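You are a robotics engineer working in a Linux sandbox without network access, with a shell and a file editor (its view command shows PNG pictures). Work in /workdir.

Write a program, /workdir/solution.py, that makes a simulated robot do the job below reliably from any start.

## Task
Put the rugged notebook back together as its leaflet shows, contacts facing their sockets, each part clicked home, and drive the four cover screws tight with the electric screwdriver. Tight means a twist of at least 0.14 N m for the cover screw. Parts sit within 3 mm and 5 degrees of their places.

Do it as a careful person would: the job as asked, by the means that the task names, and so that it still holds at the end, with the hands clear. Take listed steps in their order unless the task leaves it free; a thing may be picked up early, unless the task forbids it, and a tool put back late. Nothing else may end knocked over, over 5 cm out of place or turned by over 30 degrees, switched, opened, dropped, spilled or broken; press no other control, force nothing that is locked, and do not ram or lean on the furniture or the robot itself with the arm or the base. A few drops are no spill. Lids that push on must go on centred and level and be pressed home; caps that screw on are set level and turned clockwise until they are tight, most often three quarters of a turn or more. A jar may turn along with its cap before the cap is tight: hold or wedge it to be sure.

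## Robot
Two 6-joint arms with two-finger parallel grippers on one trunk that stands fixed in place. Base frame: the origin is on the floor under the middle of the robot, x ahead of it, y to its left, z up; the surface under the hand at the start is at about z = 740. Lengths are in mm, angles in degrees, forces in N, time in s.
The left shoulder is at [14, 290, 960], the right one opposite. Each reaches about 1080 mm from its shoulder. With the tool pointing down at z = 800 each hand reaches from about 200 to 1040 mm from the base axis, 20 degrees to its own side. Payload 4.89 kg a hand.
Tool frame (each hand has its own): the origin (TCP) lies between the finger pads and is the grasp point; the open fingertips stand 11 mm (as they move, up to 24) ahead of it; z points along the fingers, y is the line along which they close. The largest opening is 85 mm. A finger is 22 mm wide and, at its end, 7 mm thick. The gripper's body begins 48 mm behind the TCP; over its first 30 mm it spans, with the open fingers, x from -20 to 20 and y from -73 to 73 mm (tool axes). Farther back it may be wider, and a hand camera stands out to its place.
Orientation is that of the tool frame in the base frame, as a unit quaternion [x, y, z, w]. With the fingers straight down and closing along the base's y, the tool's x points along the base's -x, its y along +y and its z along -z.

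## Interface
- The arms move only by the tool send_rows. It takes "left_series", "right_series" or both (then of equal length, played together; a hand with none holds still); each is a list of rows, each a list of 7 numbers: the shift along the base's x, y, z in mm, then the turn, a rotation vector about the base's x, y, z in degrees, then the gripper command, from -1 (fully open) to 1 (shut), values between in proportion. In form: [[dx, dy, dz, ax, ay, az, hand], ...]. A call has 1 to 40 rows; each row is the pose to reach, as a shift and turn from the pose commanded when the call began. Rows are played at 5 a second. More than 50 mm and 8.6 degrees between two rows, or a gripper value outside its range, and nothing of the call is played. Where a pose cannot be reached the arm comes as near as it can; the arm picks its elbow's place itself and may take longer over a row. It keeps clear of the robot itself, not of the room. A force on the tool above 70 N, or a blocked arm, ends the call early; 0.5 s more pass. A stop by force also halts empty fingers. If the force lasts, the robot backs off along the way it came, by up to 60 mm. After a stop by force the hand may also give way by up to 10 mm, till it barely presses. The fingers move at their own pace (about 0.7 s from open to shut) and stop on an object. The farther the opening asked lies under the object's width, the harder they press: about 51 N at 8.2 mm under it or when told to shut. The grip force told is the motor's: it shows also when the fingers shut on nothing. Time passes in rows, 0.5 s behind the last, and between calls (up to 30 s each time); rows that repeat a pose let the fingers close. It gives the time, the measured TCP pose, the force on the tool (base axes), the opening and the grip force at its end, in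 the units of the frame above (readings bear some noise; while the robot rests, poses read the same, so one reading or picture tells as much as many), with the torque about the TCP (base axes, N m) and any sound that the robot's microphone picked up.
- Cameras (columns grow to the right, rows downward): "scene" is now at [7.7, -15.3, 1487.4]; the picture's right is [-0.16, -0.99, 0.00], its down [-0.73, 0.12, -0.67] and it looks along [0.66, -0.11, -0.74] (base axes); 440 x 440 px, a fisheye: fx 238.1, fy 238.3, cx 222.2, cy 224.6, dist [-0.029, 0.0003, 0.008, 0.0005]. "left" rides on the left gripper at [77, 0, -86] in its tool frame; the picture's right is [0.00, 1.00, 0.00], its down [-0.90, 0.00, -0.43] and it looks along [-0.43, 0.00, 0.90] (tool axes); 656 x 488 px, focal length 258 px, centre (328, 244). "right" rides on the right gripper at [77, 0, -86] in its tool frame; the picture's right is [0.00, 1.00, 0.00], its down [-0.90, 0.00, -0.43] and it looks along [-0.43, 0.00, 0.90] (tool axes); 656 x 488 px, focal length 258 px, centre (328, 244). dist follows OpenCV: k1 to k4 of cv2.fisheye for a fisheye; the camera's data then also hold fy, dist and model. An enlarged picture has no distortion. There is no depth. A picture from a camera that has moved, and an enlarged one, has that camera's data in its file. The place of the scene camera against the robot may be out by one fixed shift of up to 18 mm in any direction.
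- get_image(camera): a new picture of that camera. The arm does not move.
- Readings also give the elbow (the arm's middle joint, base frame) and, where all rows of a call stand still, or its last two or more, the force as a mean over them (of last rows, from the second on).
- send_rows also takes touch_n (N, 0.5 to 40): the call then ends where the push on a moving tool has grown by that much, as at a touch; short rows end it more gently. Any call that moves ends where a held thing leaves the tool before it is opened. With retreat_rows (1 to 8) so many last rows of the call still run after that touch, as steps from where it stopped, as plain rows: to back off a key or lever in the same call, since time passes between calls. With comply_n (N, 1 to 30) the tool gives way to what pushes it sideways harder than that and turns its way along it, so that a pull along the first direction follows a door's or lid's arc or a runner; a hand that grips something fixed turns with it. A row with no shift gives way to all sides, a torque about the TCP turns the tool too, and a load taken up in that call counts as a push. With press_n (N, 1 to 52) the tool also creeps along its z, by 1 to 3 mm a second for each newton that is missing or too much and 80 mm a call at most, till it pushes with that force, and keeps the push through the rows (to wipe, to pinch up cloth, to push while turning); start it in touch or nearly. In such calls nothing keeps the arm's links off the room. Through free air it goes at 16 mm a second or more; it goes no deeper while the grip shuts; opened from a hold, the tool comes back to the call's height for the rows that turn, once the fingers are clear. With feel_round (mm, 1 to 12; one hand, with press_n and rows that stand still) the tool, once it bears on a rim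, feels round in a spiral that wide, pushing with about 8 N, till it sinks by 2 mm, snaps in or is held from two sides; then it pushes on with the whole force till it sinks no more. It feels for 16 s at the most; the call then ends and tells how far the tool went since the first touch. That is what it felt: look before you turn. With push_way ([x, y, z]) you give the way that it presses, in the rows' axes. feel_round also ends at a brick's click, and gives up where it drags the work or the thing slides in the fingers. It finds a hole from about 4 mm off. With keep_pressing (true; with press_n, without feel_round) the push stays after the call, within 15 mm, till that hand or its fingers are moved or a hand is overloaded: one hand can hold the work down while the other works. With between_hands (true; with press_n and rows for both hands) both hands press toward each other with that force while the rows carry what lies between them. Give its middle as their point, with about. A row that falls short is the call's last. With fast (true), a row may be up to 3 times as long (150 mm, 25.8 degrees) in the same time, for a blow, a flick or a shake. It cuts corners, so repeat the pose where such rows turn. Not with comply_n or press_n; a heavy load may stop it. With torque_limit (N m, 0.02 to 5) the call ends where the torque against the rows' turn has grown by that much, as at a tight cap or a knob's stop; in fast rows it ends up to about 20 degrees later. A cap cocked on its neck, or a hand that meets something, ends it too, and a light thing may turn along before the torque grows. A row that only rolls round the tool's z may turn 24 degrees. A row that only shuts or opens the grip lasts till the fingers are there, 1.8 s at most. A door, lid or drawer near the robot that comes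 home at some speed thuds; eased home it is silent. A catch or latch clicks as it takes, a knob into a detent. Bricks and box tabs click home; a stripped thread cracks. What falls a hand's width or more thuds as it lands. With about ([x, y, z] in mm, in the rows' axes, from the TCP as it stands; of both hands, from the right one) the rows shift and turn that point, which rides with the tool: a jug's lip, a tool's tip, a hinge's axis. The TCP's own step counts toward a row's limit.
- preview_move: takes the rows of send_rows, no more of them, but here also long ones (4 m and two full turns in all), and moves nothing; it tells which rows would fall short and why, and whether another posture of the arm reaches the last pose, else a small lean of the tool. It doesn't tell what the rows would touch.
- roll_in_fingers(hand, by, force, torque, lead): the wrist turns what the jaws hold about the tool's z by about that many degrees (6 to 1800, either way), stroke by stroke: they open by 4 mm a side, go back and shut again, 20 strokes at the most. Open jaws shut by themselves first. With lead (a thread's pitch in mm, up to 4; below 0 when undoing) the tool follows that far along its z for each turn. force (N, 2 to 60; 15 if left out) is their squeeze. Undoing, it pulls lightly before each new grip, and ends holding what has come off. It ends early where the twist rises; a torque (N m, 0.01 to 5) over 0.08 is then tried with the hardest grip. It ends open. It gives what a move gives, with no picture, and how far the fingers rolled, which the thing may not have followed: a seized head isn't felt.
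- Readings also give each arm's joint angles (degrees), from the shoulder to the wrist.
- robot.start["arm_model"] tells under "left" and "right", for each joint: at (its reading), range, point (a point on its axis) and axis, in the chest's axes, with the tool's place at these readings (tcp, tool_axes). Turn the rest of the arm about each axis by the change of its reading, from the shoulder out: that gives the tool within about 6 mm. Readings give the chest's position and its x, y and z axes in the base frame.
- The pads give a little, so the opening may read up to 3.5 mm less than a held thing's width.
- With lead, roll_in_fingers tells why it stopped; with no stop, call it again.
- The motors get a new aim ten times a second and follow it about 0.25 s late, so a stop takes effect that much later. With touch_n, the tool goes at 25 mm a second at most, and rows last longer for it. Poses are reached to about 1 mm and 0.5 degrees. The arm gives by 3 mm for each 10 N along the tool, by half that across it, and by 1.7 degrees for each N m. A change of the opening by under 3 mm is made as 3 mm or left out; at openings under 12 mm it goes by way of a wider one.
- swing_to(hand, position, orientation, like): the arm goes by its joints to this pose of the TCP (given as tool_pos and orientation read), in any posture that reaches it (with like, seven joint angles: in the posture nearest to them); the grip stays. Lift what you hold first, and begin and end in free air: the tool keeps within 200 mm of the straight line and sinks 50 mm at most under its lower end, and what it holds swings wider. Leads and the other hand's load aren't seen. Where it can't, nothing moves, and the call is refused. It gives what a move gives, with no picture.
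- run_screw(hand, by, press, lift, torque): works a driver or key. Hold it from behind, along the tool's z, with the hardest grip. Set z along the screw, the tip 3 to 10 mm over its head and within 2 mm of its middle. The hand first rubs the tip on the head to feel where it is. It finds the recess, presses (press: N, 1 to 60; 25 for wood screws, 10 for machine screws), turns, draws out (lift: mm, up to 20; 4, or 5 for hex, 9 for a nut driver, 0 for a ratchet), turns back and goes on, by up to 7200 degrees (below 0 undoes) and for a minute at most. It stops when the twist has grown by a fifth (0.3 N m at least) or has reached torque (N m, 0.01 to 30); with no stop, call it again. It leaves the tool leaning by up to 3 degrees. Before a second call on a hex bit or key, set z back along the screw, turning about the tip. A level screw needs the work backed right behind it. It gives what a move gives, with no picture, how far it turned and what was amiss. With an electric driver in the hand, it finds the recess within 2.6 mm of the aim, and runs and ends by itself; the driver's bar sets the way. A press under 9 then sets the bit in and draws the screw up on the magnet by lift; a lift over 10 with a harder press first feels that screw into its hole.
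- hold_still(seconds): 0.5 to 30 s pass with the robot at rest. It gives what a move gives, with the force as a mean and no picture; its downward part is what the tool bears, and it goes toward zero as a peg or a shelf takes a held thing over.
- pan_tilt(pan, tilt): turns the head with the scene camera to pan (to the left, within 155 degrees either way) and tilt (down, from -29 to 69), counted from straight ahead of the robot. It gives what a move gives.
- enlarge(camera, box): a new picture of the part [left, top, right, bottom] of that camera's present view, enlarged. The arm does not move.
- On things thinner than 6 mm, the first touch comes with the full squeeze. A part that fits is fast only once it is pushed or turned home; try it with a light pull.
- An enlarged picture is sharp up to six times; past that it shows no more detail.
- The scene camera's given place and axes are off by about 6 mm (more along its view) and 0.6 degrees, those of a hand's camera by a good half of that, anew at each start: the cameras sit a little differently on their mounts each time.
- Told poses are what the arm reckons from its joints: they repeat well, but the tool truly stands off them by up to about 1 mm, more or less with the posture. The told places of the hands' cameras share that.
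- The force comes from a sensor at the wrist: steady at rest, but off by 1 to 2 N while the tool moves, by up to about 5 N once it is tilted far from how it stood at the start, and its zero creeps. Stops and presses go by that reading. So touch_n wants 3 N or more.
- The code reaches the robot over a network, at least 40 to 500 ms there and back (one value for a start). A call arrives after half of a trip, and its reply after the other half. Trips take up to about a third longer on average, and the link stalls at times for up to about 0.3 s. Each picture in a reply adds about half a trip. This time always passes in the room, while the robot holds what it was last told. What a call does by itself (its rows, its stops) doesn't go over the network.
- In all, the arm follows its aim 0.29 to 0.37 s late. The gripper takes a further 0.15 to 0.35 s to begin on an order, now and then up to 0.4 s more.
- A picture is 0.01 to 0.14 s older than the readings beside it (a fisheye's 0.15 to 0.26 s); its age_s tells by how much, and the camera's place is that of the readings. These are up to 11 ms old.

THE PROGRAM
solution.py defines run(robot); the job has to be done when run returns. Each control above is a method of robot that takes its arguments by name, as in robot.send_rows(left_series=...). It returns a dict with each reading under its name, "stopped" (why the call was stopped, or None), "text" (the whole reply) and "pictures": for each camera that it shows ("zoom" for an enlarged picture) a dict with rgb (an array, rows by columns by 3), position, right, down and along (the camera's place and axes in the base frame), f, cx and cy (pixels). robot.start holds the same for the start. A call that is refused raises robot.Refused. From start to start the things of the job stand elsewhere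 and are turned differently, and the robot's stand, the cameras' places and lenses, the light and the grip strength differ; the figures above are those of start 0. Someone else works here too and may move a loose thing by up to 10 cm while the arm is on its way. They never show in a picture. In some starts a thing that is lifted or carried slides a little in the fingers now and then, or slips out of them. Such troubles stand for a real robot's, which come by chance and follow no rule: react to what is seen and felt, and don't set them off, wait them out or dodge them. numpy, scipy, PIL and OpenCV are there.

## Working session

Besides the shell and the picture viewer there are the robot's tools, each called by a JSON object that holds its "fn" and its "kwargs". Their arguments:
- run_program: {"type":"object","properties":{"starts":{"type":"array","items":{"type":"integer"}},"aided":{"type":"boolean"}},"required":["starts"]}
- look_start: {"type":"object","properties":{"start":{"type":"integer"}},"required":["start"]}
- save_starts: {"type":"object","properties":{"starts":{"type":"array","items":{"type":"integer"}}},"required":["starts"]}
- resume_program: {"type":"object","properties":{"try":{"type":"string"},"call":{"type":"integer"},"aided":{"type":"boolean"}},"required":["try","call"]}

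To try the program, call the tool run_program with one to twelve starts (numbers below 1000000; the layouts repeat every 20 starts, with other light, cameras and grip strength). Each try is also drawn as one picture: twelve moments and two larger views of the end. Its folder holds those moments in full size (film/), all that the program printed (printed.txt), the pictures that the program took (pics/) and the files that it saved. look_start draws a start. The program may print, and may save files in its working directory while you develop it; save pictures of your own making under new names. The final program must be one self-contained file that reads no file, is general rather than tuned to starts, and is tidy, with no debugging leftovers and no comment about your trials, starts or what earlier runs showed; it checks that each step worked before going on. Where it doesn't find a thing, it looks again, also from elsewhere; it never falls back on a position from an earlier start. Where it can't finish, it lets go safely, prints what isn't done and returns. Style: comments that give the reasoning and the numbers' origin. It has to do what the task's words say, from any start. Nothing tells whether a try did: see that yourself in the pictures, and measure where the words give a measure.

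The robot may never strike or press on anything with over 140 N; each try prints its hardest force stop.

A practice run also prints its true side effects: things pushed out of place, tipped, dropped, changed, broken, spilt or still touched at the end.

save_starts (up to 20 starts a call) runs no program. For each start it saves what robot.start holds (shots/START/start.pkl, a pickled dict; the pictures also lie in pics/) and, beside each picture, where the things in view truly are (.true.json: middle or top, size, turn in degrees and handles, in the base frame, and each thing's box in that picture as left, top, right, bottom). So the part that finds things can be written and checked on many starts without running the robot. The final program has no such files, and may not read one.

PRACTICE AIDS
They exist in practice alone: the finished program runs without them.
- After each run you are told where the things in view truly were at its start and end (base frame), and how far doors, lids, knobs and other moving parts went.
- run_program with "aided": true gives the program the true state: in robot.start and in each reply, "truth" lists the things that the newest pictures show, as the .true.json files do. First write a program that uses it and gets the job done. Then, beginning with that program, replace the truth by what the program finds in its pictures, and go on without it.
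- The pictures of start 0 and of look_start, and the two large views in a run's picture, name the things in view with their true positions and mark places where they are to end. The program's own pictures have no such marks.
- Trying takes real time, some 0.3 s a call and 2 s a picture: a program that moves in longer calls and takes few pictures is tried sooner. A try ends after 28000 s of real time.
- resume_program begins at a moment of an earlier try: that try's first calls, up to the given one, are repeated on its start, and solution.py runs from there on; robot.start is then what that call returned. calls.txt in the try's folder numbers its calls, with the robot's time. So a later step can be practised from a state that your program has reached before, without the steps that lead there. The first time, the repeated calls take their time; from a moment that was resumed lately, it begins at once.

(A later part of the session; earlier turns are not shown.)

{"fn": "run_program", "kwargs": {"starts": [20,22,30,31,32,37,29,24], "aided": true}}

```text
start 20: the program ran to its end; ended at 367 s after 247 calls; force stops 0; side effects: none; picture: runs/047_start20/film.png
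truly, at the start (base frame, mm): short memory module middle [841.0, 93.0, 756.0], turned -94.0 degrees; tabbed hard disk middle [832.0, 223.0, 749.0], turned -82.0 degrees; flat battery pack middle [549.0, 237.0, 748.0], turned -91.0 degrees; modular optical drive middle [686.0, 190.0, 771.0], turned 160.0 degrees; vented base cover middle [641.0, -426.0, 747.0], turned -86.0 degrees; cover screw middle [850.0, -367.0, 752.0], turned -88.0 degrees; cover screw middle [851.0, -397.0, 752.0], turned -88.0 degrees; foam rib middle [841.0, 93.0, 747.0], turned -94.0 degrees; cooler fan middle [640.0, 405.0, 748.0], turned -90.0 degrees; rugged notebook middle [690.0, -120.0, 765.0], turned -90.0 degrees; heat sink middle [780.0, 405.0, 760.0], turned -90.0 degrees; boot stick middle [570.0, 460.0, 767.0], turned -90.0 degrees; leaflet middle [1023.0, 159.0, 873.0], turned -96.0 degrees; electric cross screwdriver middle [875.0, -170.0, 899.0], turned -88.0 degrees; stick holder middle [570.0, 460.0, 747.0], turned -90.0 degrees; blue screw stand middle [851.0, -412.0, 745.0], turned -88.0 degrees
truly, at the end (base frame, mm): short memory module middle [841.0, 93.0, 756.0], turned -94.0 degrees; tabbed hard disk middle [832.0, 223.0, 749.0], turned -82.0 degrees; flat battery pack middle [549.0, 237.0, 748.0], turned -91.0 degrees; modular optical drive middle [686.0, 190.0, 771.0], turned 160.0 degrees; vented base cover middle [690.0, -185.0, 784.0], turned -90.0 degrees; cover screw middle [788.0, -102.0, 780.0], turned -88.0 degrees; cover screw middle [788.0, -268.0, 780.0], turned -24.0 degrees; cover screw middle [592.0, -268.0, 780.0], turned 8.0 degrees; cover screw middle [592.0, -102.0, 780.0], turned -89.0 degrees; boot stick middle [570.0, 460.0, 767.0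], turned -90.0 degrees; processor middle [580.0, 560.0, 755.0], turned -90.0 degrees; processor rest middle [580.0, 560.0, 746.0], turned -90.0 degrees; stick holder middle [570.0, 460.0, 747.0], turned -90.0 degrees; thumb nut middle [650.0, 555.0, 755.0], turned -90.0 degrees; thumb nut middle [650.0, 500.0, 755.0], turned -90.0 degrees; cooler fan middle [640.0, 405.0, 748.0], turned -90.0 degrees
truly, parts that move: way bar (green end pushed in: it drives in; red: o slides from -5 (shut) to 5 (open) mm: 5 at the start, 5 to 5 on the way, 5 at the end; electric cross screwdriver shaft turns from 0 (shut) to 360 (open) degrees: 0 at the start, 0 to 0 on the way, 0 at the end

start 22: the program ran to its end; ended at 260 s after 170 calls; force stops 1, the hardest at 100 N; side effects: lap tools power was pushed out of place; picture: runs/047_start22/film.png
truly, at the start (base frame, mm): short memory module middle [864.0, 134.0, 756.0], turned -80.0 degrees; tabbed hard disk middle [850.0, 291.0, 749.0], turned -9.0 degrees; flat battery pack middle [588.0, 169.0, 748.0], turned -86.0 degrees; modular optical drive middle [705.0, 182.0, 771.0], turned -180.0 degrees; vented base cover middle [664.0, -412.0, 747.0], turned -91.0 degrees; rugged notebook middle [690.0, -120.0, 765.0], turned -90.0 degrees; foam block middle [705.0, 185.0, 749.0], turned -90.0 degrees; electric cross screwdriver middle [874.0, -126.0, 899.0], turned -88.0 degrees; way bar (green end pushed in: it drives in; red: o middle [869.0, -126.0, 848.0], slid to 5.0 (shut -5.0, open 5.0); blue screw stand middle [814.0, -402.0, 745.0], turned -88.0 degrees
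truly, at the end (base frame, mm): short memory module middle [864.0, 134.0, 756.0], turned -80.0 degrees; tabbed hard disk middle [850.0, 291.0, 749.0], turned -9.0 degrees; flat battery pack middle [588.0, 169.0, 748.0], turned -86.0 degrees; modular optical drive middle [705.0, 182.0, 771.0], turned -180.0 degrees; vented base cover middle [690.0, -184.0, 784.0], turned -90.0 degrees; cover screw middle [592.0, -101.0, 780.0], turned -84.0 degrees; cover screw middle [754.0, -327.0, 743.0], turned -168.0 degrees; cover screw middle [782.0, -277.0, 783.0], turned -170.0 degrees; boot stick middle [570.0, 460.0, 767.0], turned -90.0 degrees; processor middle [580.0, 560.0, 755.0], turned -90.0 degrees; processor rest middle [580.0, 560.0, 746.0], turned -90.0 degrees; stick holder middle [570.0, 460.0, 747.0], turned -90.0 degrees; thumb nut middle [650.0, 555.0, 755.0], turned -90.0 degrees; thumb nut middle [650.0, 500.0, 755.0], turned -90.0 degrees; cooler fan middle [640.0, 405.0, 748.0], turned -90.0 degrees; long memory module middle [780.0, 548.0, 765.0], turned -90.0 degrees
truly, parts that move: way bar (green end pushed in: it drives in; red: o slides from -5 (shut) to 5 (open) mm: 5 at the start, 5 to 5 on the way, 5 at the end; electric cross screwdriver shaft turns from 0 (shut) to 360 (open) degrees: 0 at the start, -396.1 to 0 on the way, -396.1 at the end

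start 30: the program ran to its end; ended at 249 s after 186 calls; force stops 0; side effects: none; picture: runs/047_start30/film.png
truly, at the start (base frame, mm): short memory module middle [742.0, 193.0, 756.0], turned -58.0 degrees; tabbed hard disk middle [714.0, 447.0, 749.0], turned -176.0 degrees; flat battery pack middle [419.0, 370.0, 748.0], turned -93.0 degrees; modular optical drive middle [552.0, 319.0, 771.0], turned 165.0 degrees; vented base cover middle [520.0, -297.0, 747.0], turned -88.0 degrees; cover screw middle [707.0, -128.0, 752.0], turned -96.0 degrees; cover screw middle [704.0, -158.0, 752.0], turned -96.0 degrees; cover screw middle [701.0, -188.0, 752.0], turned -96.0 degrees; cover screw middle [698.0, -218.0, 752.0], turned -96.0 degrees; electric cross screwdriver middle [740.0, -23.0, 899.0], turned -82.0 degrees; rugged notebook middle [540.0, 30.0, 765.0], turned -90.0 degrees; way bar (green end pushed in: it drives in; red: o middle [735.0, -24.0, 848.0], slid to 5.0 (shut -5.0, open 5.0); blue screw stand middle [702.0, -173.0, 745.0], turned -96.0 degrees; foam rib middle [742.0, 193.0, 747.0], turned -58.0 degrees; electric cross screwdriver shaft middle [741.0, -23.0, 795.0], turned to 0.0 degrees (shut 0.0, open 360.0); tool block middle [741.0, -23.0, 775.0], turned -82.0 degrees
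truly, at the end (base frame, mm): short memory module middle [742.0, 193.0, 756.0], turned -58.0 degrees; tabbed hard disk middle [714.0, 447.0, 749.0], turned -176.0 degrees; flat battery pack middle [419.0, 370.0, 748.0], turned -93.0 degrees; modular optical drive middle [552.0, 319.0, 771.0], turned 165.0 degrees; vented base cover middle [540.0, -35.0, 784.0], turned -90.0 degrees; cover screw middle [442.0, 48.0, 780.0], turned 173.0 degrees; cover screw middle [638.0, 47.0, 780.0], turned -97.0 degrees; cover screw middle [659.0, -148.0, 743.0], turned -117.0 degrees; cover screw middle [683.0, -149.0, 748.0], turned 35.0 degrees; boot stick middle [420.0, 610.0, 767.0], turned -90.0 degrees; stick holder middle [420.0, 610.0, 747.0], turned -90.0 degrees; cooler fan middle [490.0, 555.0, 748.0], turned -90.0 degrees; thumb nut middle [500.0, 650.0, 755.0], turned -90.0 degrees; processor middle [430.0, 710.0, 755.0], turned -90.0 degrees; processor rest middle [430.0, 710.0, 746.0], turned -90.0 degrees; heat sink middle [630.0, 555.0, 760.0], turned -90.0 degrees
truly, parts that move: way bar (green end pushed in: it drives in; red: o slides from -5 (shut) to 5 (open) mm: 5 at the start, 5 to 5 on the way, 5 at the end; electric cross screwdriver shaft turns from 0 (shut) to 360 (open) degrees: 0 at the start, 0 to 0 on the way, 0 at the end

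start 31: the program ran to its end; ended at 654 s after 301 calls; force stops 1, the hardest at 100 N; side effects: none; picture: runs/047_start31/film.png
truly, at the start (base frame, mm): short memory module middle [716.0, 63.0, 756.0], turned -93.0 degrees; tabbed hard disk middle [682.0, 297.0, 749.0], turned -85.0 degrees; flat battery pack middle [430.0, 268.0, 748.0], turned -82.0 degrees; modular optical drive middle [555.0, 272.0, 771.0], turned -175.0 degrees; vented base cover middle [518.0, -396.0, 747.0], turned -92.0 degrees; cover screw middle [695.0, -209.0, 752.0], turned -75.0 degrees; cover screw middle [702.0, -238.0, 752.0], turned -75.0 degrees; cover screw middle [710.0, -267.0, 752.0], turned -75.0 degrees; cover screw middle [718.0, -296.0, 752.0], turned -75.0 degrees; foam rib middle [716.0, 63.0, 747.0], turned -93.0 degrees; rugged notebook middle [540.0, -70.0, 765.0], turned -90.0 degrees; electric cross screwdriver middle [734.0, -78.0, 899.0], turned -87.0 degrees; blue screw stand middle [706.0, -252.0, 745.0], turned -75.0 degrees; way bar (green end pushed in: it drives in; red: o middle [729.0, -78.0, 848.0], slid to 5.0 (shut -5.0, open 5.0); electric cross screwdriver shaft middle [735.0, -78.0, 795.0], turned to 0.0 degrees (shut 0.0, open 360.0); tool block middle [735.0, -78.0, 775.0], turned -87.0 degrees
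truly, at the end (base frame, mm): short memory module middle [716.0, 63.0, 756.0], turned -93.0 degrees; tabbed hard disk middle [682.0, 297.0, 749.0], turned -85.0 degrees; flat battery pack middle [430.0, 268.0, 748.0], turned -82.0 degrees; modular optical drive middle [555.0, 272.0, 771.0], turned -175.0 degrees; vented base cover middle [540.0, -135.0, 784.0], turned -90.0 degrees; cover screw middle [570.0, -40.0, 783.0], turned -141.0 degrees; cover screw middle [441.0, -53.0, 780.0], turned -123.0 degrees; cover screw middle [592.0, -188.0, 783.0], turned -131.0 degrees; cover screw middle [592.0, -56.0, 783.0], turned -30.0 degrees; boot stick middle [420.0, 510.0, 767.0], turned -90.0 degrees; processor middle [430.0, 610.0, 755.0], turned -90.0 degrees; thumb nut middle [500.0, 550.0, 755.0], turned -90.0 degrees; stick holder middle [420.0, 510.0, 747.0], turned -90.0 degrees; processor rest middle [430.0, 610.0, 746.0], turned -90.0 degrees; cooler fan middle [490.0, 455.0, 748.0], turned -90.0 degrees; long memory module middle [630.0, 572.0, 765.0], turned -90.0 degrees
truly, parts that move: way bar (green end pushed in: it drives in; red: o slides from -5 (shut) to 5 (open) mm: 5 at the start, 5 to 5 on the way, 5 at the end; electric cross screwdriver shaft turns from 0 (shut) to 360 (open) degrees: 0 at the start, 0 to 0 on the way, 0 at the end

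start 32: the program ran to its end; ended at 332 s after 223 calls; force stops 0; side effects: none; picture: runs/047_start32/film.png
truly, at the start (base frame, mm): short memory module middle [832.0, 208.0, 756.0], turned -97.0 degrees; tabbed hard disk middle [845.0, 306.0, 749.0], turned -92.0 degrees; flat battery pack middle [587.0, 380.0, 748.0], turned -93.0 degrees; modular optical drive middle [703.0, 271.0, 771.0], turned -176.0 degrees; vented base cover middle [656.0, -325.0, 747.0], turned -82.0 degrees; cover screw middle [938.0, -290.0, 752.0], turned -95.0 degrees; foam block middle [703.0, 274.0, 749.0], turned -86.0 degrees; cooler fan middle [640.0, 505.0, 748.0], turned -90.0 degrees; foam rib middle [832.0, 208.0, 747.0], turned -97.0 degrees; boot stick middle [570.0, 560.0, 767.0], turned -90.0 degrees; heat sink middle [780.0, 505.0, 760.0], turned -90.0 degrees; stick holder middle [570.0, 560.0, 747.0], turned -90.0 degrees; rugged notebook middle [690.0, -20.0, 765.0], turned -90.0 degrees; thumb nut middle [650.0, 600.0, 755.0], turned -90.0 degrees; electric cross screwdriver middle [909.0, -97.0, 899.0], turned -97.0 degrees
truly, at the end (base frame, mm): short memory module middle [832.0, 208.0, 756.0], turned -97.0 degrees; tabbed hard disk middle [845.0, 306.0, 749.0], turned -92.0 degrees; flat battery pack middle [587.0, 380.0, 748.0], turned -93.0 degrees; modular optical drive middle [703.0, 271.0, 771.0], turned -176.0 degrees; vented base cover middle [690.0, -85.0, 784.0], turned -90.0 degrees; cover screw middle [590.0, 57.0, 783.0], turned 93.0 degrees; boot stick middle [570.0, 560.0, 767.0], turned -90.0 degrees; stick holder middle [570.0, 560.0, 747.0], turned -90.0 degrees; processor middle [580.0, 660.0, 755.0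], turned -90.0 degrees; processor rest middle [580.0, 660.0, 746.0], turned -90.0 degrees; thumb nut middle [650.0, 600.0, 755.0], turned -90.0 degrees; cooler fan middle [640.0, 505.0, 748.0], turned -90.0 degrees; thumb nut middle [650.0, 655.0, 755.0], turned -90.0 degrees
truly, parts that move: way bar (green end pushed in: it drives in; red: o slides from -5 (shut) to 5 (open) mm: 5 at the start, 5 to 5 on the way, 5 at the end; electric cross screwdriver shaft turns from 0 (shut) to 360 (open) degrees: 0 at the start, 0 to 0 on the way, 0 at the end

start 37: the program ran to its end; ended at 246 s after 168 calls; force stops 0; side effects: none; picture: runs/047_start37/film.png
truly, at the start (base frame, mm): short memory module middle [773.0, 136.0, 756.0], turned -102.0 degrees; tabbed hard disk middle [762.0, 331.0, 749.0], turned -95.0 degrees; flat battery pack middle [460.0, 241.0, 748.0], turned -97.0 degrees; modular optical drive middle [616.0, 222.0, 771.0], turned 178.0 degrees; vented base cover middle [541.0, -387.0, 747.0], turned -88.0 degrees; foam rib middle [773.0, 136.0, 747.0], turned -102.0 degrees; leaflet middle [963.0, 191.0, 873.0], turned -91.0 degrees; heat sink middle [680.0, 455.0, 760.0], turned -90.0 degrees; rugged notebook middle [590.0, -70.0, 765.0], turned -90.0 degrees; blue screw stand middle [705.0, -327.0, 745.0], turned -77.0 degrees; yellow power lead middle [690.0, -655.0, 743.0]; electric cross screwdriver middle [798.0, -174.0, 899.0], turned -79.0 degrees; cooler fan middle [540.0, 455.0, 748.0], turned -90.0 degrees; yellow power plug middle [795.0, -595.0, 745.0], turned -90.0 degrees; way bar (green end pushed in: it drives in; red: o middle [794.0, -175.0, 848.0], slid to 5.0 (shut -5.0, open 5.0);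 long memory module middle [680.0, 546.0, 765.0], turned -90.0 degrees
truly, at the end (base frame, mm): short memory module middle [773.0, 136.0, 756.0], turned -102.0 degrees; tabbed hard disk middle [762.0, 331.0, 749.0], turned -95.0 degrees; flat battery pack middle [460.0, 241.0, 748.0], turned -97.0 degrees; modular optical drive middle [616.0, 222.0, 771.0], turned 178.0 degrees; vented base cover middle [590.0, -135.0, 784.0], turned -90.0 degrees; cover screw middle [688.0, -53.0, 780.0], turned -77.0 degrees; cover screw middle [697.0, -249.0, 743.0], turned -8.0 degrees; boot stick middle [470.0, 510.0, 767.0], turned -90.0 degrees; processor middle [480.0, 610.0, 755.0], turned -90.0 degrees; stick holder middle [470.0, 510.0, 747.0], turned -90.0 degrees; processor rest middle [480.0, 610.0, 746.0], turned -90.0 degrees; thumb nut middle [550.0, 550.0, 755.0], turned -90.0 degrees; cooler fan middle [540.0, 455.0, 748.0], turned -90.0 degrees; long memory module middle [680.0, 546.0, 765.0], turned -90.0 degrees; long memory module middle [680.0, 572.0, 765.0], turned -90.0 degrees; long memory module middle [680.0, 598.0, 765.0], turned -90.0 degrees
truly, parts that move: way bar (green end pushed in: it drives in; red: o slides from -5 (shut) to 5 (open) mm: 5 at the start, 5 to 5 on the way, 5 at the end; electric cross screwdriver shaft turns from 0 (shut) to 360 (open) degrees: 0 at the start, 0 to 0 on the way, 0 at the end

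start 29: the program ran to its end; ended at 662 s after 410 calls; force stops 0; side effects: none; picture: runs/047_start29/film.png
truly, at the start (base frame, mm): short memory module middle [638.0, 264.0, 756.0], turned -84.0 degrees; tabbed hard disk middle [655.0, 392.0, 749.0], turned 158.0 degrees; flat battery pack middle [355.0, 248.0, 748.0], turned 77.0 degrees; modular optical drive middle [507.0, 296.0, 771.0], turned 179.0 degrees; vented base cover middle [461.0, -319.0, 747.0], turned -80.0 degrees; cover screw middle [656.0, -263.0, 752.0], turned -72.0 degrees; cover screw middle [665.0, -291.0, 752.0], turned -72.0 degrees; cover screw middle [674.0, -320.0, 752.0], turned -72.0 degrees; cover screw middle [683.0, -348.0, 752.0], turned -72.0 degrees; electric cross screwdriver middle [681.0, -140.0, 899.0], turned -60.0 degrees; way bar (green end pushed in: it drives in; red: o middle [677.0, -142.0, 848.0], slid to 5.0 (shut -5.0, open 5.0); leaflet middle [842.0, 172.0, 873.0], turned -86.0 degrees; blue screw stand middle [669.0, -305.0, 745.0], turned -72.0 degrees; electric cross screwdriver shaft middle [681.0, -139.0, 795.0], turned to 0.0 degrees (shut 0.0, open 360.0); foam rib middle [638.0, 264.0, 747.0], turned -84.0 degrees; tool block middle [682.0, -139.0, 775.0], turned -60.0 degrees
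truly, at the end (base frame, mm): short memory module middle [638.0, 264.0, 756.0], turned -84.0 degrees; tabbed hard disk middle [655.0, 392.0, 749.0], turned 158.0 degrees; flat battery pack middle [355.0, 248.0, 748.0], turned 77.0 degrees; modular optical drive middle [507.0, 296.0, 771.0], turned 179.0 degrees; vented base cover middle [490.0, -85.0, 784.0], turned -90.0 degrees; cover screw middle [588.0, -168.0, 780.0], turned -72.0 degrees; cover screw middle [588.0, -2.0, 780.0], turned -72.0 degrees; cover screw middle [392.0, -2.0, 780.0], turned -72.0 degrees; cover screw middle [379.0, 13.0, 783.0], turned -25.0 degrees; boot stick middle [370.0, 560.0, 767.0], turned -90.0 degrees; cooler fan middle [440.0, 505.0, 748.0], turned -90.0 degrees; stick holder middle [370.0, 560.0, 747.0], turned -90.0 degrees; processor middle [380.0, 660.0, 755.0], turned -90.0 degrees; long memory module middle [580.0, 596.0, 765.0], turned -90.0 degrees; processor rest middle [380.0, 660.0, 746.0], turned -90.0 degrees; long memory module middle [580.0, 622.0, 765.0], turned -90.0 degrees
truly, parts that move: way bar (green end pushed in: it drives in; red: o slides from -5 (shut) to 5 (open) mm: 5 at the start, 5 to 5 on the way, 5 at the end; electric cross screwdriver shaft turns from 0 (shut) to 360 (open) degrees: 0 at the start, 0 to 0 on the way, 0 at the end

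start 24: the program ran to its end; ended at 427 s after 246 calls; force stops 0; side effects: none; picture: runs/047_start24/film.png
truly, at the start (base frame, mm): short memory module middle [848.0, 222.0, 756.0], turned -73.0 degrees; tabbed hard disk middle [763.0, 394.0, 749.0], turned -176.0 degrees; flat battery pack middle [584.0, 313.0, 748.0], turned -95.0 degrees; modular optical drive middle [710.0, 252.0, 771.0], turned 178.0 degrees; vented base cover middle [653.0, -355.0, 747.0], turned -25.0 degrees; cover screw middle [880.0, -186.0, 752.0], turned -99.0 degrees; cover screw middle [875.0, -216.0, 752.0], turned -99.0 degrees; cover screw middle [871.0, -246.0, 752.0], turned -99.0 degrees; cover screw middle [866.0, -275.0, 752.0], turned -99.0 degrees; foam rib middle [848.0, 222.0, 747.0], turned -73.0 degrees; cooler fan middle [640.0, 505.0, 748.0], turned -90.0 degrees; heat sink middle [780.0, 505.0, 760.0], turned -90.0 degrees; boot stick middle [570.0, 560.0, 767.0], turned -90.0 degrees; stick holder middle [570.0, 560.0, 747.0], turned -90.0 degrees; rugged notebook middle [690.0, -20.0, 765.0], turned -90.0 degrees; thumb nut middle [650.0, 600.0, 755.0], turned -90.0 degrees
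truly, at the end (base frame, mm): short memory module middle [848.0, 222.0, 756.0], turned -73.0 degrees; tabbed hard disk middle [763.0, 394.0, 749.0], turned -176.0 degrees; flat battery pack middle [584.0, 313.0, 748.0], turned -95.0 degrees; modular optical drive middle [710.0, 252.0, 771.0], turned 178.0 degrees; vented base cover middle [690.0, -86.0, 784.0], turned -90.0 degrees; cover screw middle [592.0, -3.0, 780.0], turned -101.0 degrees; cover screw middle [788.0, -3.0, 780.0], turned -102.0 degrees; cover screw middle [788.0, -169.0, 780.0], turned -146.0 degrees; cover screw middle [592.0, -169.0, 780.0], turned -32.0 degrees; boot stick middle [570.0, 560.0, 767.0], turned -90.0 degrees; stick holder middle [570.0, 560.0, 747.0], turned -90.0 degrees; processor middle [580.0, 660.0, 755.0], turned -90.0 degrees; processor rest middle [580.0, 660.0, 746.0], turned -90.0 degrees; thumb nut middle [650.0, 600.0, 755.0], turned -90.0 degrees; cooler fan middle [640.0, 505.0, 748.0], turned -90.0 degrees; thumb nut middle [650.0, 655.0, 755.0], turned -90.0 degrees
truly, parts that move: way bar (green end pushed in: it drives in; red: o slides from -5 (shut) to 5 (open) mm: 5 at the start, 5 to 5 on the way, 5 at the end; electric cross screwdriver shaft turns from 0 (shut) to 360 (open) degrees: 0 at the start, 0 to 0 on the way, 0 at the end
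```

```bash
cd /workdir && python3 dev/screws.py 047; cat dev/src/f_job.py
```

```text
20 drv [185, 14] #42the base cover no longer lies wher #107DROP @[173,79,3]t77 #123DROP @[44,87,43]t77 found #185unseen found moved @[54,-49,43]t77 found #247OK
22 drv [188, 60] #115DROP @[92,-102,43]t72 #130DROP @[94,-92,43]t76 found #146LIMIT #147the arm was stopped on its way. found #167the fingers did not close on the s #170setting screw 3 in its hole; setti
24 drv [193, 49] #77DROP @[-98,51,48]t180 #130DROP @[126,-105,3]t77 found moved @[32,-51,43]t77 found topple @[-101,67,43]t77 found found moved found #246OK
29 drv [191, -56] #78DROP @[-110,92,43]t77 found moved found moved found moved #205a fallen screw does not lie so tha found moved found moved found moved #272a fallen screw does not lie so tha found moved found moved found moved #339a fallen screw does not lie so tha found moved found moved found moved #408a fallen screw does not lie so tha #410setting screw 4 in its hole.
30 drv [199, 13] #118DROP @[118,-112,3]t77 #133DROP @[141,-113,8]t118 found #147the fingers have no room where a s found moved found #184the fingers have no room where a s #186setting screw 3 in its hole; setti
31 drv [195, 58] #77DROP @[-90,86,43]t76 @[31,96,43]t76 @[53,80,43]t77 #99the screw does not stand in its ho #116DROP @[-111,84,43]t76 @[-98,82,40]t20 found moved @[53,-50,43]t76 found #178LIMIT #179the arm was stopped on its way. found #217the hand has run into something. found #254the hand has run into something. found #292the hand has run into something. #301setting screw 2 in its hole; setti
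32 drv [219, -11] #76DROP @[-100,143,43]t77 #91DROP @[-53,45,43]t77 found found #170the fingers came down on something found #187the fingers came down on something found #204the fingers came down on something found #221the fingers came down on something #223setting screw 4 in its hole.
37 drv [208, -38] #76DROP @[-158,94,3]t76 #124DROP @[108,-114,3]t77 found #138the fingers have no room where a s found #152the fingers have no room where a s found #166the fingers have no room where a s #168setting screw 3 in its hole; setti


# ----------------------------------------------------------------------------------------------
# The job
# ----------------------------------------------------------------------------------------------

TRIES = 8
RIM = -99.0          # the middle of the bay's rim on the side away from the slot, in the notebook's frame
SCREW_SET = 33.4     # the height in that frame at which a screw's tip meets its thread
HEAD_LOOSE, HEAD_TIGHT = 48.0, 44.0    # and those of its head's top before and after driving
SCREW_GROUND = (-180, -385), (265, 190)    # the corners, in that frame, of the ground that a screw can fall on


class Job(Bench):
    def __init__(self, robot):
        super().__init__(robot)
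        self.parts = parts_in_order()
        self.screw = cover_screw()
        self.stand = Thing("screw stand", STAND_EDGES, TABLE, 2)
        self.block = Thing("tool block", BLOCK_EDGES, TABLE, 2)
        self.veers = itertools.cycle((0, 70, -70))
        self.undisturbed = []    # pictures of the screws' ground from when the stand was full
        self.served, self.tight = set(), set()    # the holes that a screw was brought to, and those driven tight

    def steps(self):
        """The job's steps in their order, each with the words for it."""
        yield "finding the notebook and the screwdriver", self.get_bearings, ()
        for part in self.parts:
            yield f"fitting the {part.name}", self.slide_in if part.edges is DRIVE_EDGES else self.lay_in, (part,)
        for number, hole in enumerate(HOLES, 1):
            yield f"setting screw {number} in its hole", self.set_screw, (hole,)
        yield "driving the screws and putting the screwdriver back", self.drive_screws, ()

    # -- The parts

    def on_notebook(self, point):
        return within(self.notebook.pose, DECK_LOW, DECK_HIGH, point)

    def drag(self, arm, part, yaw):
        """Slides a part that leaves the fingers no room, with the shut fingertips on its top.

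        In the bay there is room toward the middle, on the table away from the notebook. A guide may
        catch it on the way there, so each drag veers another way.
        """
        point = part.pose[:3, 3]
        way = unit((self.notebook.pose[:3, 3] - point) * (1, 1, 0)) * (20 if self.on_notebook(point) else -20)
        way = apply(spin(next(self.veers)), way)
        hand = arm.within_reach(pose(point, (0, 0, yaw)) @ shift(z=finger_length(0)), point)
        self.travel(arm, raised(hand, 45), 0.0)
        arm.feel(raised(hand, 25), raised(hand, -3), step=1)
        arm.play([arm.aim] * 4 + arm.path(arm.aim, pose(way) @ arm.aim, 2), press_n=15)
        arm.back_off()
        part.pose, part.baulked = pose(way) @ part.pose, None

    def pick(self, part):
        """Finds the part and grips it; returns the arm."""
        seat = self.notebook.pose @ part.seat
        overview = self.locate(part, (TABLE, seat[2, 3], TABLE + 28, TABLE + DECK))
        arm, grip = self.choose(part.grip, [part.pose, seat])
        if part.baulked is not None and gap(part.baulked, part.pose, part.radius) < 10:
            self.drag(arm, part, yaw_of(part.pose @ grip))
            return self.pick(part)
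        self.travel(arm, arm.within_reach(raised(part.pose @ grip, 45), part.pose[:3, 3], 2), part.opening)
        # A last look, in case it was moved meanwhile; with the first one it gives the pose in depth too.
        view = arm.look(apply(part.pose, part.edges[:, :3]), margin=15)
        found = settle_pose([overview, view], part, part.pose)
        if fit([view], part.edges, found.pose, np.full(6, 0.3), 1).score < 0.4:
            raise Trouble(f"the {part.name} no longer lies where it was seen")
        part.pose = part.baulked = found.pose
        arm.grasp(part, grip, 40 if self.on_notebook(found.position) else 15)    # from above the bay's rim
        part.baulked = None
        return arm

    def click_home(self, arm, **options):
        """Presses ever harder until the catch is heard; catches take up to 45 N."""
        for force in (25, 38, 52):
            if "snap" not in arm.heard:
                arm.press(force, **options)
        return "snap" in arm.heard

    def check_seated(self, arm, part, edges):
        """Looks at the part from above; it has to lie within the task's 3 mm and 5 degrees of its place."""
        self.travel(arm, arm.viewpoint(apply(self.notebook.pose, part.seat[:3, 3]), 230), OPEN)
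        self.see_notebook(arm)
        seat = self.notebook.pose @ part.seat
        found = fit([arm.look(apply(seat, part.edges[:, :3]), margin=15)], edges, seat, (2, 2, 1, 1, 1, 2))
        if found.score < 0.5 or gap(seat, found.pose, 0) > 3 or norm(rotation_vector(inv(seat) @ found.pose)) > 5:
            raise Trouble(f"the {part.name} does not lie in its place")

    def lower_into_seat(self, arm, part):
        if part.edges is COVER_EDGES:    # turning on the way would swing a corner into the tool block
            self.move(arm, moved_to(self.notebook.pose @ arm.grip, (*arm.aim[:2, 3], WAY_HEIGHT)))
        for _ in range(4):
            hand = self.notebook.pose @ part.seat @ arm.grip
            self.travel(arm, raised(hand, max(WAY_HEIGHT - hand[2, 3], 20)))
            if arm.see_grip() < 0.5:
                raise Trouble(f"the {part.name} sits askew in the fingers")
            notebook = self.see_notebook(arm)
            if notebook is None:
                continue
            hand = notebook @ part.seat @ arm.grip
            arm.feel(raised(hand, 14), raised(hand, -4))
            # A light push that gives way sideways lets the guides' bevels centre it.
            arm.press(12, comply_n=2)
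            if arm.pose[2, 3] - hand[2, 3] < 3:
                return
            arm.back_off()
        raise Trouble(f"the {part.name} does not go down into its place")

    def lay_in(self, part):
        """Lowers a part into the bay and presses it home."""
        arm = self.pick(part)
        self.notebook.edges = self.notebook.outline = NOTEBOOK_EDGES
        # One that has slipped right into its seat, where it lies a mm high, is not lifted again. It may have clicked.
        fell_in = gap(raised(self.notebook.pose @ part.seat, 1), part.pose, part.radius) < 2.5
        if not fell_in:
            self.lower_into_seat(arm, part)
        clicked, hand = self.click_home(arm, comply_n=3), self.notebook.pose @ part.seat @ arm.grip
        arm.set_fingers(min(part.opening, part.width + 10))
        arm.back_off()
        if not clicked:
            # A grip may slide under the push; fingertips cannot. They go astride a tab or handle, else shut.
            arm.opening = part.opening if part.width < 20 else 0.0
            arm.go(raised(hand, 35), settle=3)
            arm.feel(raised(hand, 25), raised(hand, -6))
            clicked = self.click_home(arm)
            arm.back_off()
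        if part.edges is COVER_EDGES:
            self.notebook.edges = self.notebook.outline = CLOSED_NOTEBOOK_EDGES
        self.check_seated(arm, part, part.edges)
        if not clicked and not fell_in:
            raise Trouble(f"the {part.name} did not click")

    def out_of_slot(self, part):
        """How far the drive stands out of its place, if it lies in line with the slot."""
        if part.pose is not None:
            x, y, z = (inv(self.notebook.pose @ part.seat) @ part.pose)[:3, 3]
            if abs(x) < 5 and abs(z) < 10 and y > -5:
                return y
        return np.inf

    def enter_slot(self, part):
        """Slides the drive in by its bezel. It stops 22 mm short, while a finger has room behind the bezel."""
        arm, seat = self.pick(part), self.notebook.pose @ part.seat
        out = self.out_of_slot(part)
        if out > 127:    # its nose is outside the slot: square it up 10 mm before that, clear of its foam pad
            out = 138
            ready = seat @ shift(0, out, 8) @ arm.grip
            arm.go(raised(arm.aim, max(8, ready[2, 3] - arm.aim[2, 3])), step=10)
            arm.go(ready, step=15, settle=1)
        if arm.see_grip() < 0.5:
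            raise Trouble(f"the {part.name} sits askew in the fingers")
        if arm.feel(seat @ shift(y=out) @ arm.grip, seat @ shift(y=22) @ arm.grip, force=10, step=4):
            arm.go(seat @ shift(y=138) @ arm.grip, step=8)
            raise Trouble(f"the {part.name} caught in the slot")
        arm.set_fingers(part.opening)
        arm.go(raised(arm.aim, 33))

    def slide_in(self, part):
        """Puts the drive into its slot and pushes it home with the shut fingers."""
        if self.out_of_slot(part) > 95:    # any deeper, the slot carries it
            self.enter_slot(part)
        seat, inward = self.notebook.pose @ part.seat, -self.notebook.pose[:3, 1]
        arm, helper = self.arms if inward[1] < 0 else self.arms[::-1]
        # The bezel's face is at y = 73 and the shut fingers are 12 thick there; x = -6 keeps them off the eject button.
        home = seat @ shift(-6, 73 + 12, 28.5)
        self.travel(arm, home @ shift(0, self.out_of_slot(part) + 15, 44), 0.0)
        arm.set_fingers(0.0)
        arm.go(raised(arm.aim, -44), step=15)
        # The notebook slides at about 25 N, less than the catch may take, so the other hand holds it down.
        rim = self.notebook.pose @ shift(0, RIM, DECK + finger_length(0))
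        self.move(helper, raised(rim, 20), 0.0)
        helper.feel(raised(rim, 6), raised(rim, -6), step=1)
        helper.press(35, keep_pressing=True)
        arm.heard = ""
        arm.feel(arm.aim, home @ shift(y=-6), force=10, step=3)
        clicked = self.click_home(arm, push_way=inward.tolist())
        part.pose = seat @ shift(y=max(0, (inv(home) @ arm.pose)[1, 3]))
        arm.back_off(-inward)
        helper.back_off()
        self.check_seated(arm, part, BEZEL_EDGES)
        if not clicked:
            raise Trouble(f"the {part.name} did not click")

    # -- The screws

    def head_near(self, view, top):
        """The fit of a standing screw's head within 3.5 mm of the point `top`."""
        return best(fit([view], SCREW_HEAD, guess, SPOT, 0.8)
                    for guess in candidates(view, SCREW_HEAD, top, 3.5, top[2], 0.2, [0], 2))

    def screw_in_hole(self, arm, hole):
        top = apply(self.notebook.pose, (*hole, HEAD_LOOSE))
        return self.head_near(arm.look(square(top, 12, top[2])), top).score > FOUND

    def blocks(self):
        """What a fallen screw may lie on or against, as a frame, two corners and a height each; the two wide tops first."""
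        notebook = self.notebook.pose
        return [(notebook, DECK_LOW, DECK_HIGH, DECK),
                (self.stand.pose, (-15, -61), (15, 61), STAND_HEIGHT),
                (notebook, (-62, -7), (62, 7), DECK + 11),            # the cover's handle
                (self.driver.pose, (-53, -53), (53, 53), BLOCK_HEIGHT),    # the tool block, whichever way it is turned
                *((notebook @ shift(*hole), (-5, -5), (5, 5), HEAD_LOOSE) for hole in self.served)]

    def ground_under(self, view, pixel):
        """The point on the notebook, the stand or the table that a fallen screw at this pixel lies on."""
        for frame, low, high, height in self.blocks()[:2]:
            point = view.on_level(pixel, TABLE + height + 4) - (0, 0, 4)
            if within(frame, low, high, point):
                return point
        return view.on_level(pixel, TABLE + 4) - (0, 0, 4)

    def room(self, arm, hand, opening):
        """The gap between the hand, down at a fallen screw, and whatever stands higher than its fingertips."""
        gaps = [self.clearance(arm, hand) + 10]    # the balls allow for wide open fingers
        for frame, low, high, height in self.blocks():
            rise = TABLE + height - hand[2, 3] + finger_length(opening)
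            if rise > 3:    # the fingers, 22 by 7 at their ends, grow stouter toward the hand
                outline = np.mgrid[-1:1:5j, -1:1:9j, :1].reshape(3, -1).T * (11 + rise / 16, opening / 2 + 7 + rise / 2, 0)
                local = apply(inv(frame) @ hand, outline)[:, :2]
                gaps.append(np.maximum(low - local, local - high).max(1).min())
        return min(gaps)

    def find_fallen_screw(self):
        """The pose of a screw that has fallen. It shows by what has changed since the stand was full."""
        heads = [apply(self.notebook.pose, (*hole, HEAD_LOOSE)) for hole in self.served]
        known = [*heads, *apply(self.stand.pose, np.add(STAND_HOLES, (0, 0, 10)))]
        spots = [(plain, self.ground_under(view, pixel))
                 for (before, middle), (view, _) in zip(self.undisturbed, self.overlook(RIM))
                 for plain, pixel in changes(before, view, middle, PATCH_HALF + 5, TABLE, known)]
        spots = [spot for spot in spots if within(self.notebook.pose, *SCREW_GROUND, spot[1])]
        for _, point in sorted(spots, key=lambda spot: -spot[0])[:4]:
            view = self.hover_over(point, 170).look(square(point, 30, point[2]))
            score, screw = match_silhouette(view, SCREW_SOLIDS, SCREW_POSTURES, point, 10)
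            middle = apply(screw, (0, 0, 12))
            if score < 0.3 or any(norm((head - middle)[:2]) < 7 for head in heads):    # a screw has 0.35 to 0.55
                continue
            if abs(screw[2, 2]) < 0.5:
                return screw
            # On its tip or on its head it has much the same outline; the recess tells.
            head = self.head_near(view, view.on_level(view.project(apply(screw, (0, 0, 14))), point[2] + 14) + (0, 0, 2))
            if head.score > 0.68:
                return head.pose @ shift(z=-SCREW_LENGTH)
            return pose(view.on_level(view.project(middle), point[2] + 4) + (0, 0, SCREW_LENGTH - 4), (180, 0, 0))
        raise Trouble("the stand is empty and no fallen screw is to be seen")

    def roomiest(self, point, opening, asides=(0,)):
        """The nearer arm, and the pose of its hand that has most room with the fingertips at this point."""
        arm = min(self.arms, key=lambda arm: norm(point - arm.shoulder))
        hands = [arm.within_reach(pose(point, (0, 0, yaw)) @ shift(aside, 0, finger_length(opening)), point, 3)
                 for yaw in sorted(range(-150, 151, 10), key=abs) for aside in asides]
        return arm, max(hands, key=lambda hand: min(self.room(arm, hand, opening), 5) - norm(hand[:2, 3] - point[:2]) // 5)

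    def move_into_the_open(self, point):
        """Pinches the screw at this point in whatever way there is room for, and lays it on a bare part of the cover."""
        opening = SCREW_LENGTH + 9
        arm, hand = self.roomiest(point, opening, (0, -4, 4, -7, 7, -10, 10))
        if self.room(arm, hand, opening) < 0:
            raise Trouble("the fingers have no room where a screw has fallen")
        self.travel(arm, arm.within_reach(raised(hand, 50), point, 1), opening)
        arm.feel(raised(hand, 14), raised(hand, -2))
        arm.go(raised(arm.aim, 1))
        arm.set_fingers(0.0)
        hand = self.notebook.pose @ shift(45, -50, DECK + finger_length(0))
        self.move(arm, raised(hand, 25))
        arm.feel(raised(hand, 10), raised(hand, -2))
        arm.set_fingers(opening)

    def topple(self, point):
        """Brushes the shut fingers over a screw that stands on its head, since it cannot be set in like that."""
        stroke = 17    # to either side; it starts with the fingers 5 mm clear of the head
        arm, hand = self.roomiest(point + (0, 0, 8), 2 * stroke)
        if self.room(arm, hand, 2 * stroke) < 0:
            return self.move_into_the_open(point)
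        start, end = (arm.within_reach(hand @ shift(0, y, 4), point, 1) for y in (-stroke, 6))
        self.travel(arm, arm.within_reach(raised(start, 30), point, 1), 0.0)
        arm.set_fingers(0.0)
        if not arm.feel(arm.aim, start):
            arm.feel(start, end)

    def take_lying_screw(self, screw):
        """The right hand takes it, since the hand is then going to lie on its side beyond the right rim."""
        arm, hand, point = self.arms[1], screw @ LYING_GRIP, apply(screw @ inv(LYING), (3, 0, 0))
        roll = arm.roll(hand)
        hand = arm.within_reach(hand @ spin(np.clip(roll, 3 - ROLL_RANGE, ROLL_RANGE - 3) - roll), point, 1)
        if self.room(arm, hand, self.screw.opening) < 1.5:
            return self.move_into_the_open(point)
        self.travel(arm, arm.within_reach(raised(hand, 35), point, 1), self.screw.opening)
        self.screw.pose = raised(screw, -2)    # so that the fingertips find the ground by touch
        arm.grasp(self.screw, inv(screw) @ hand)
        arm.grip = inv(screw) @ hand
        return arm

    def take_fallen_screw(self):
        """Returns the arm that has taken it; None if the screw first had to be laid down in another way."""
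        screw = self.find_fallen_screw()
        if abs(screw[2, 2]) < 0.5:
            return self.take_lying_screw(screw)
        if screw[2, 2] < 0:
            return self.topple(apply(screw, (0, 0, SCREW_LENGTH)))
        arm, grip = self.choose(self.screw.grip, [screw], (0, 90, -90))
        if self.room(arm, screw @ grip, self.screw.opening) < 1.5:
            return self.move_into_the_open(screw[:3, 3])
        return self.take_standing_screw(screw)

    def take_standing_screw(self, screw):
        arm, grip = self.choose(self.screw.grip, [screw], (0, 90, -90))
        top = apply(screw, (0, 0, SCREW_LENGTH))
        self.travel(arm, arm.within_reach(raised(screw @ grip, 35), top, 2), self.screw.opening)
        head = self.head_near(arm.look(square(top, 12, top[2])), top)
        if head.score < FOUND:
            raise Trouble("the screw no longer stands where it was seen")
        self.screw.pose = pose(head.position - (0, 0, SCREW_LENGTH), (0, 0, yaw_of(grip)))    # it is round: face the hand
        arm.grasp(self.screw, spin(-yaw_of(grip)) @ grip)
        return arm

    def take_screw(self):
        """Takes a screw from the stand or, once that is empty, one that has fallen; returns the arm."""
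        view = self.locate(self.stand)
        fits = [fit([view], SCREW_ON_BLUE, pose(apply(self.stand.pose, each)), SPOT, 1.5) for each in STAND_HOLES]
        if not self.undisturbed or all(found.score > FOUND for found in fits):
            self.undisturbed = self.overlook(RIM)
        for _ in range(3):
            arm = self.take_standing_screw(best(fits).pose) if best(fits).score > FOUND else self.take_fallen_screw()
            if arm:
                arm.go(raised(arm.aim, 16), step=6)
                return arm
        raise Trouble("a fallen screw does not lie so that it can be taken")

    def set_screw(self, hole):
        """Stands a screw in the hole, with the fingers, since the bit is not magnetic."""
        mouth = self.notebook.pose @ shift(*hole, DECK)
        if hole in self.served and self.screw_in_hole(self.hover_over(mouth[:3, 3], 150), hole):
            return
        self.served.discard(hole)
        arm = self.take_screw()
        # A hand on its side comes from beyond the rim, a little from behind, which keeps its wrist bent and its forearm high.
        holding = spin(-70 if tilt_of(arm.grip) > 45 else 0) @ shift(z=SCREW_SET - DECK) @ arm.grip
        self.travel(arm, raised(mouth @ holding, WAY_HEIGHT - (mouth @ holding)[2, 3]))
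        found = fit([arm.look(square(mouth[:3, 3], 12, mouth[2, 3]))], COVER_HOLE, mouth, SPOT, 2.5)
        if found.score < 0.7:
            raise Trouble("the screw's hole does not show")
        hand = found.pose @ holding
        self.served.add(hole)
        arm.feel(raised(hand, 12), raised(hand, -4), force=3, step=1)
        if abs(arm.pose[2, 3] - hand[2, 3]) > 1.8:
            arm.press(8, feel_round=4, push_way=[0, 0, -1])
        arm.set_fingers(self.screw.opening)
        arm.back_off()
        if not self.screw_in_hole(arm, hole):
            raise Trouble("the screw does not stand in its hole")

    # -- The screwdriver

    def way_out(self, arm, mouth, yaw):
        """The hand's poses from the driver standing in its block to its tip 16 mm over it.

        At the end of the arm's reach the driver tips a little about the hole's mouth, as the loose fit allows.
        """
        standing = pose(mouth, (0, 0, yaw)) @ shift(z=DRIVER_LENGTH - BLOCK_DEPTH)
        return [arm.within_reach(standing @ shift(z=lift) @ arm.grip, mouth, 1) for lift in np.arange(0, BLOCK_DEPTH + 17, 4)]

    def take_driver(self):
        driver = self.driver
        overview = self.locate(driver)
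        self.upright = None
        arm, grip = self.choose(driver.grip, [driver.pose], (0, 90, 180, 270))
        self.upright = driver.pose[:3, 3]
        above = arm.within_reach(raised(driver.pose @ grip, 60), self.upright, 2)
        self.travel(arm, above, driver.opening, above[2, 3])
        view = arm.look(apply(driver.pose, DRIVER_EDGES[:, :3]), margin=15)
        found = fit([overview, view], DRIVER_EDGES, driver.pose, (3, 3, 0.5, 1, 1, 3))
        if found.score < FOUND:
            raise Trouble("the screwdriver no longer stands where it was seen")
        driver.pose, mouth = found.pose, apply(found.pose, (0, 0, BLOCK_DEPTH - DRIVER_LENGTH))
        self.block.pose = pose((*mouth[:2], TABLE), (0, 0, yaw_of(found.pose)))
        arm.grasp(driver, grip)
        self.upright = None
        arm.see_grip()
        if not arm.play(self.way_out(arm, mouth, yaw_of(found.pose))):
            raise Trouble("the screwdriver sticks in its block")
        return arm

    def over(self, arm, place, height):
        """The hand's pose that holds the driver upright, its tip `height` over `place`, its camera toward the robot."""
        return pose(place, (0, 0, -yaw_of(arm.grip))) @ shift(z=DRIVER_LENGTH + height) @ arm.grip

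    def drive_screws(self):
        arm = self.take_driver()
        for hole in HOLES:
            for _ in range(3):
                if hole in self.tight:
                    break
                head = apply(self.notebook.pose, (*hole, HEAD_LOOSE))
                self.move(arm, arm.within_reach(self.over(arm, head, 35), head, 2))
                arm.see_grip()
                arm.go(self.over(arm, head, 6), step=15, settle=2)
                arm.call("run_screw", hand=arm.side, by=7200, press=12, lift=4)
                tip = apply(arm.pose @ inv(arm.grip), (0, 0, -DRIVER_LENGTH))
                if "twist has grown" in arm.stopped and tip[2] < TABLE + HEAD_TIGHT:
                    self.tight.add(hole)
                arm.aim = arm.pose
                arm.back_off()
        self.put_driver_back(arm)
        if len(self.tight) < len(HOLES):
            raise Trouble("a screw is not tight")

    def put_driver_back(self, arm):
        mouth, yaw = apply(self.block.pose, (0, 0, BLOCK_HEIGHT)), yaw_of(self.block.pose)
        aside = mouth + (-60, arm.sign * 90, 0)
        tip = apply(arm.pose @ inv(arm.grip), (0, 0, -DRIVER_LENGTH))
        if tip[2] < mouth[2] + 8:    # straight up first, out of whatever the bit is in
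            arm.go(arm.within_reach(raised(arm.aim, mouth[2] + 16 - tip[2]), tip, 1), step=10)
        self.move(arm, arm.within_reach(self.over(arm, aside, 16), aside, 2))
        view = arm.look(square(mouth, 110, mouth[2]))
        found = search(view, self.block, mouth, 40, TABLE)
        if found.merit > 0.5:
            mouth = fit([view], BLOCK_HOLE, found.pose @ shift(z=BLOCK_HEIGHT), SPOT).position
        arm.go(self.way_out(arm, mouth, yaw)[-1], settle=1)
        arm.see_grip()
        way = self.way_out(arm, mouth, yaw)[::-1]
        arm.go(way[0], settle=1)
        for _ in range(5):    # a brush against the hole's wall ends a call too
            before = arm.pose[2, 3]
            arm.play([hand for hand in way if hand[2, 3] < before], touch_n=6)
            if before - arm.pose[2, 3] < 2:    # the bit bears on the hole's rim
                arm.press(9, feel_round=4)
                arm.play([raised(arm.aim, 4)] * 2)
                arm.aim = arm.pose
            if arm.pose[2, 3] - way[-1][2, 3] < 8:
                break
        else:
            raise Trouble("the screwdriver does not go into its block")
        arm.set_fingers(self.driver.opening)
        arm.go(arm.within_reach(raised(arm.aim, 60), arm.aim[:3, 3], 2))
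        self.upright = self.driver.pose[:3, 3]

    # -- After trouble

    def put_back(self):
        """Sets down whatever a hand still holds where it was taken from."""
        for arm in self.arms:
            piece = arm.load
            if piece is self.driver:
                self.put_driver_back(arm)
            elif piece:
                self.move(arm, raised(arm.origin, 25))
                arm.feel(arm.aim, raised(arm.origin, -3), force=6)
                arm.set_fingers(piece.opening)

    def attempt(self, words, step, arguments):
        """Tries a step until it has worked. A new try starts with empty hands and a fresh look at the notebook."""
        for number in range(TRIES):
            try:
                if number and step != self.get_bearings:
                    self.put_back()
                    self.find_notebook()
                step(*arguments)
                return True
            except (Trouble, self.robot.Refused) as trouble:
                print(f"Trouble in {words}: {trouble}.")
        return False

    def withdraw(self):
        """Leaves the hands empty and clear of the work."""
        for action, arguments in [(self.put_back, ())] + [(self.park, (arm,)) for arm in self.arms]:
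            try:
                action(*arguments)
            except (Trouble, self.robot.Refused) as trouble:
                print(f"Trouble in withdrawing: {trouble}.")


def run(robot):
    job = Job(robot)
    left_to_do = list(itertools.dropwhile(lambda step: job.attempt(*step), job.steps()))
    job.withdraw()
    print(f"Not done: {'; '.join(step[0] for step in left_to_do)}." if left_to_do else "The notebook is back together.")
```

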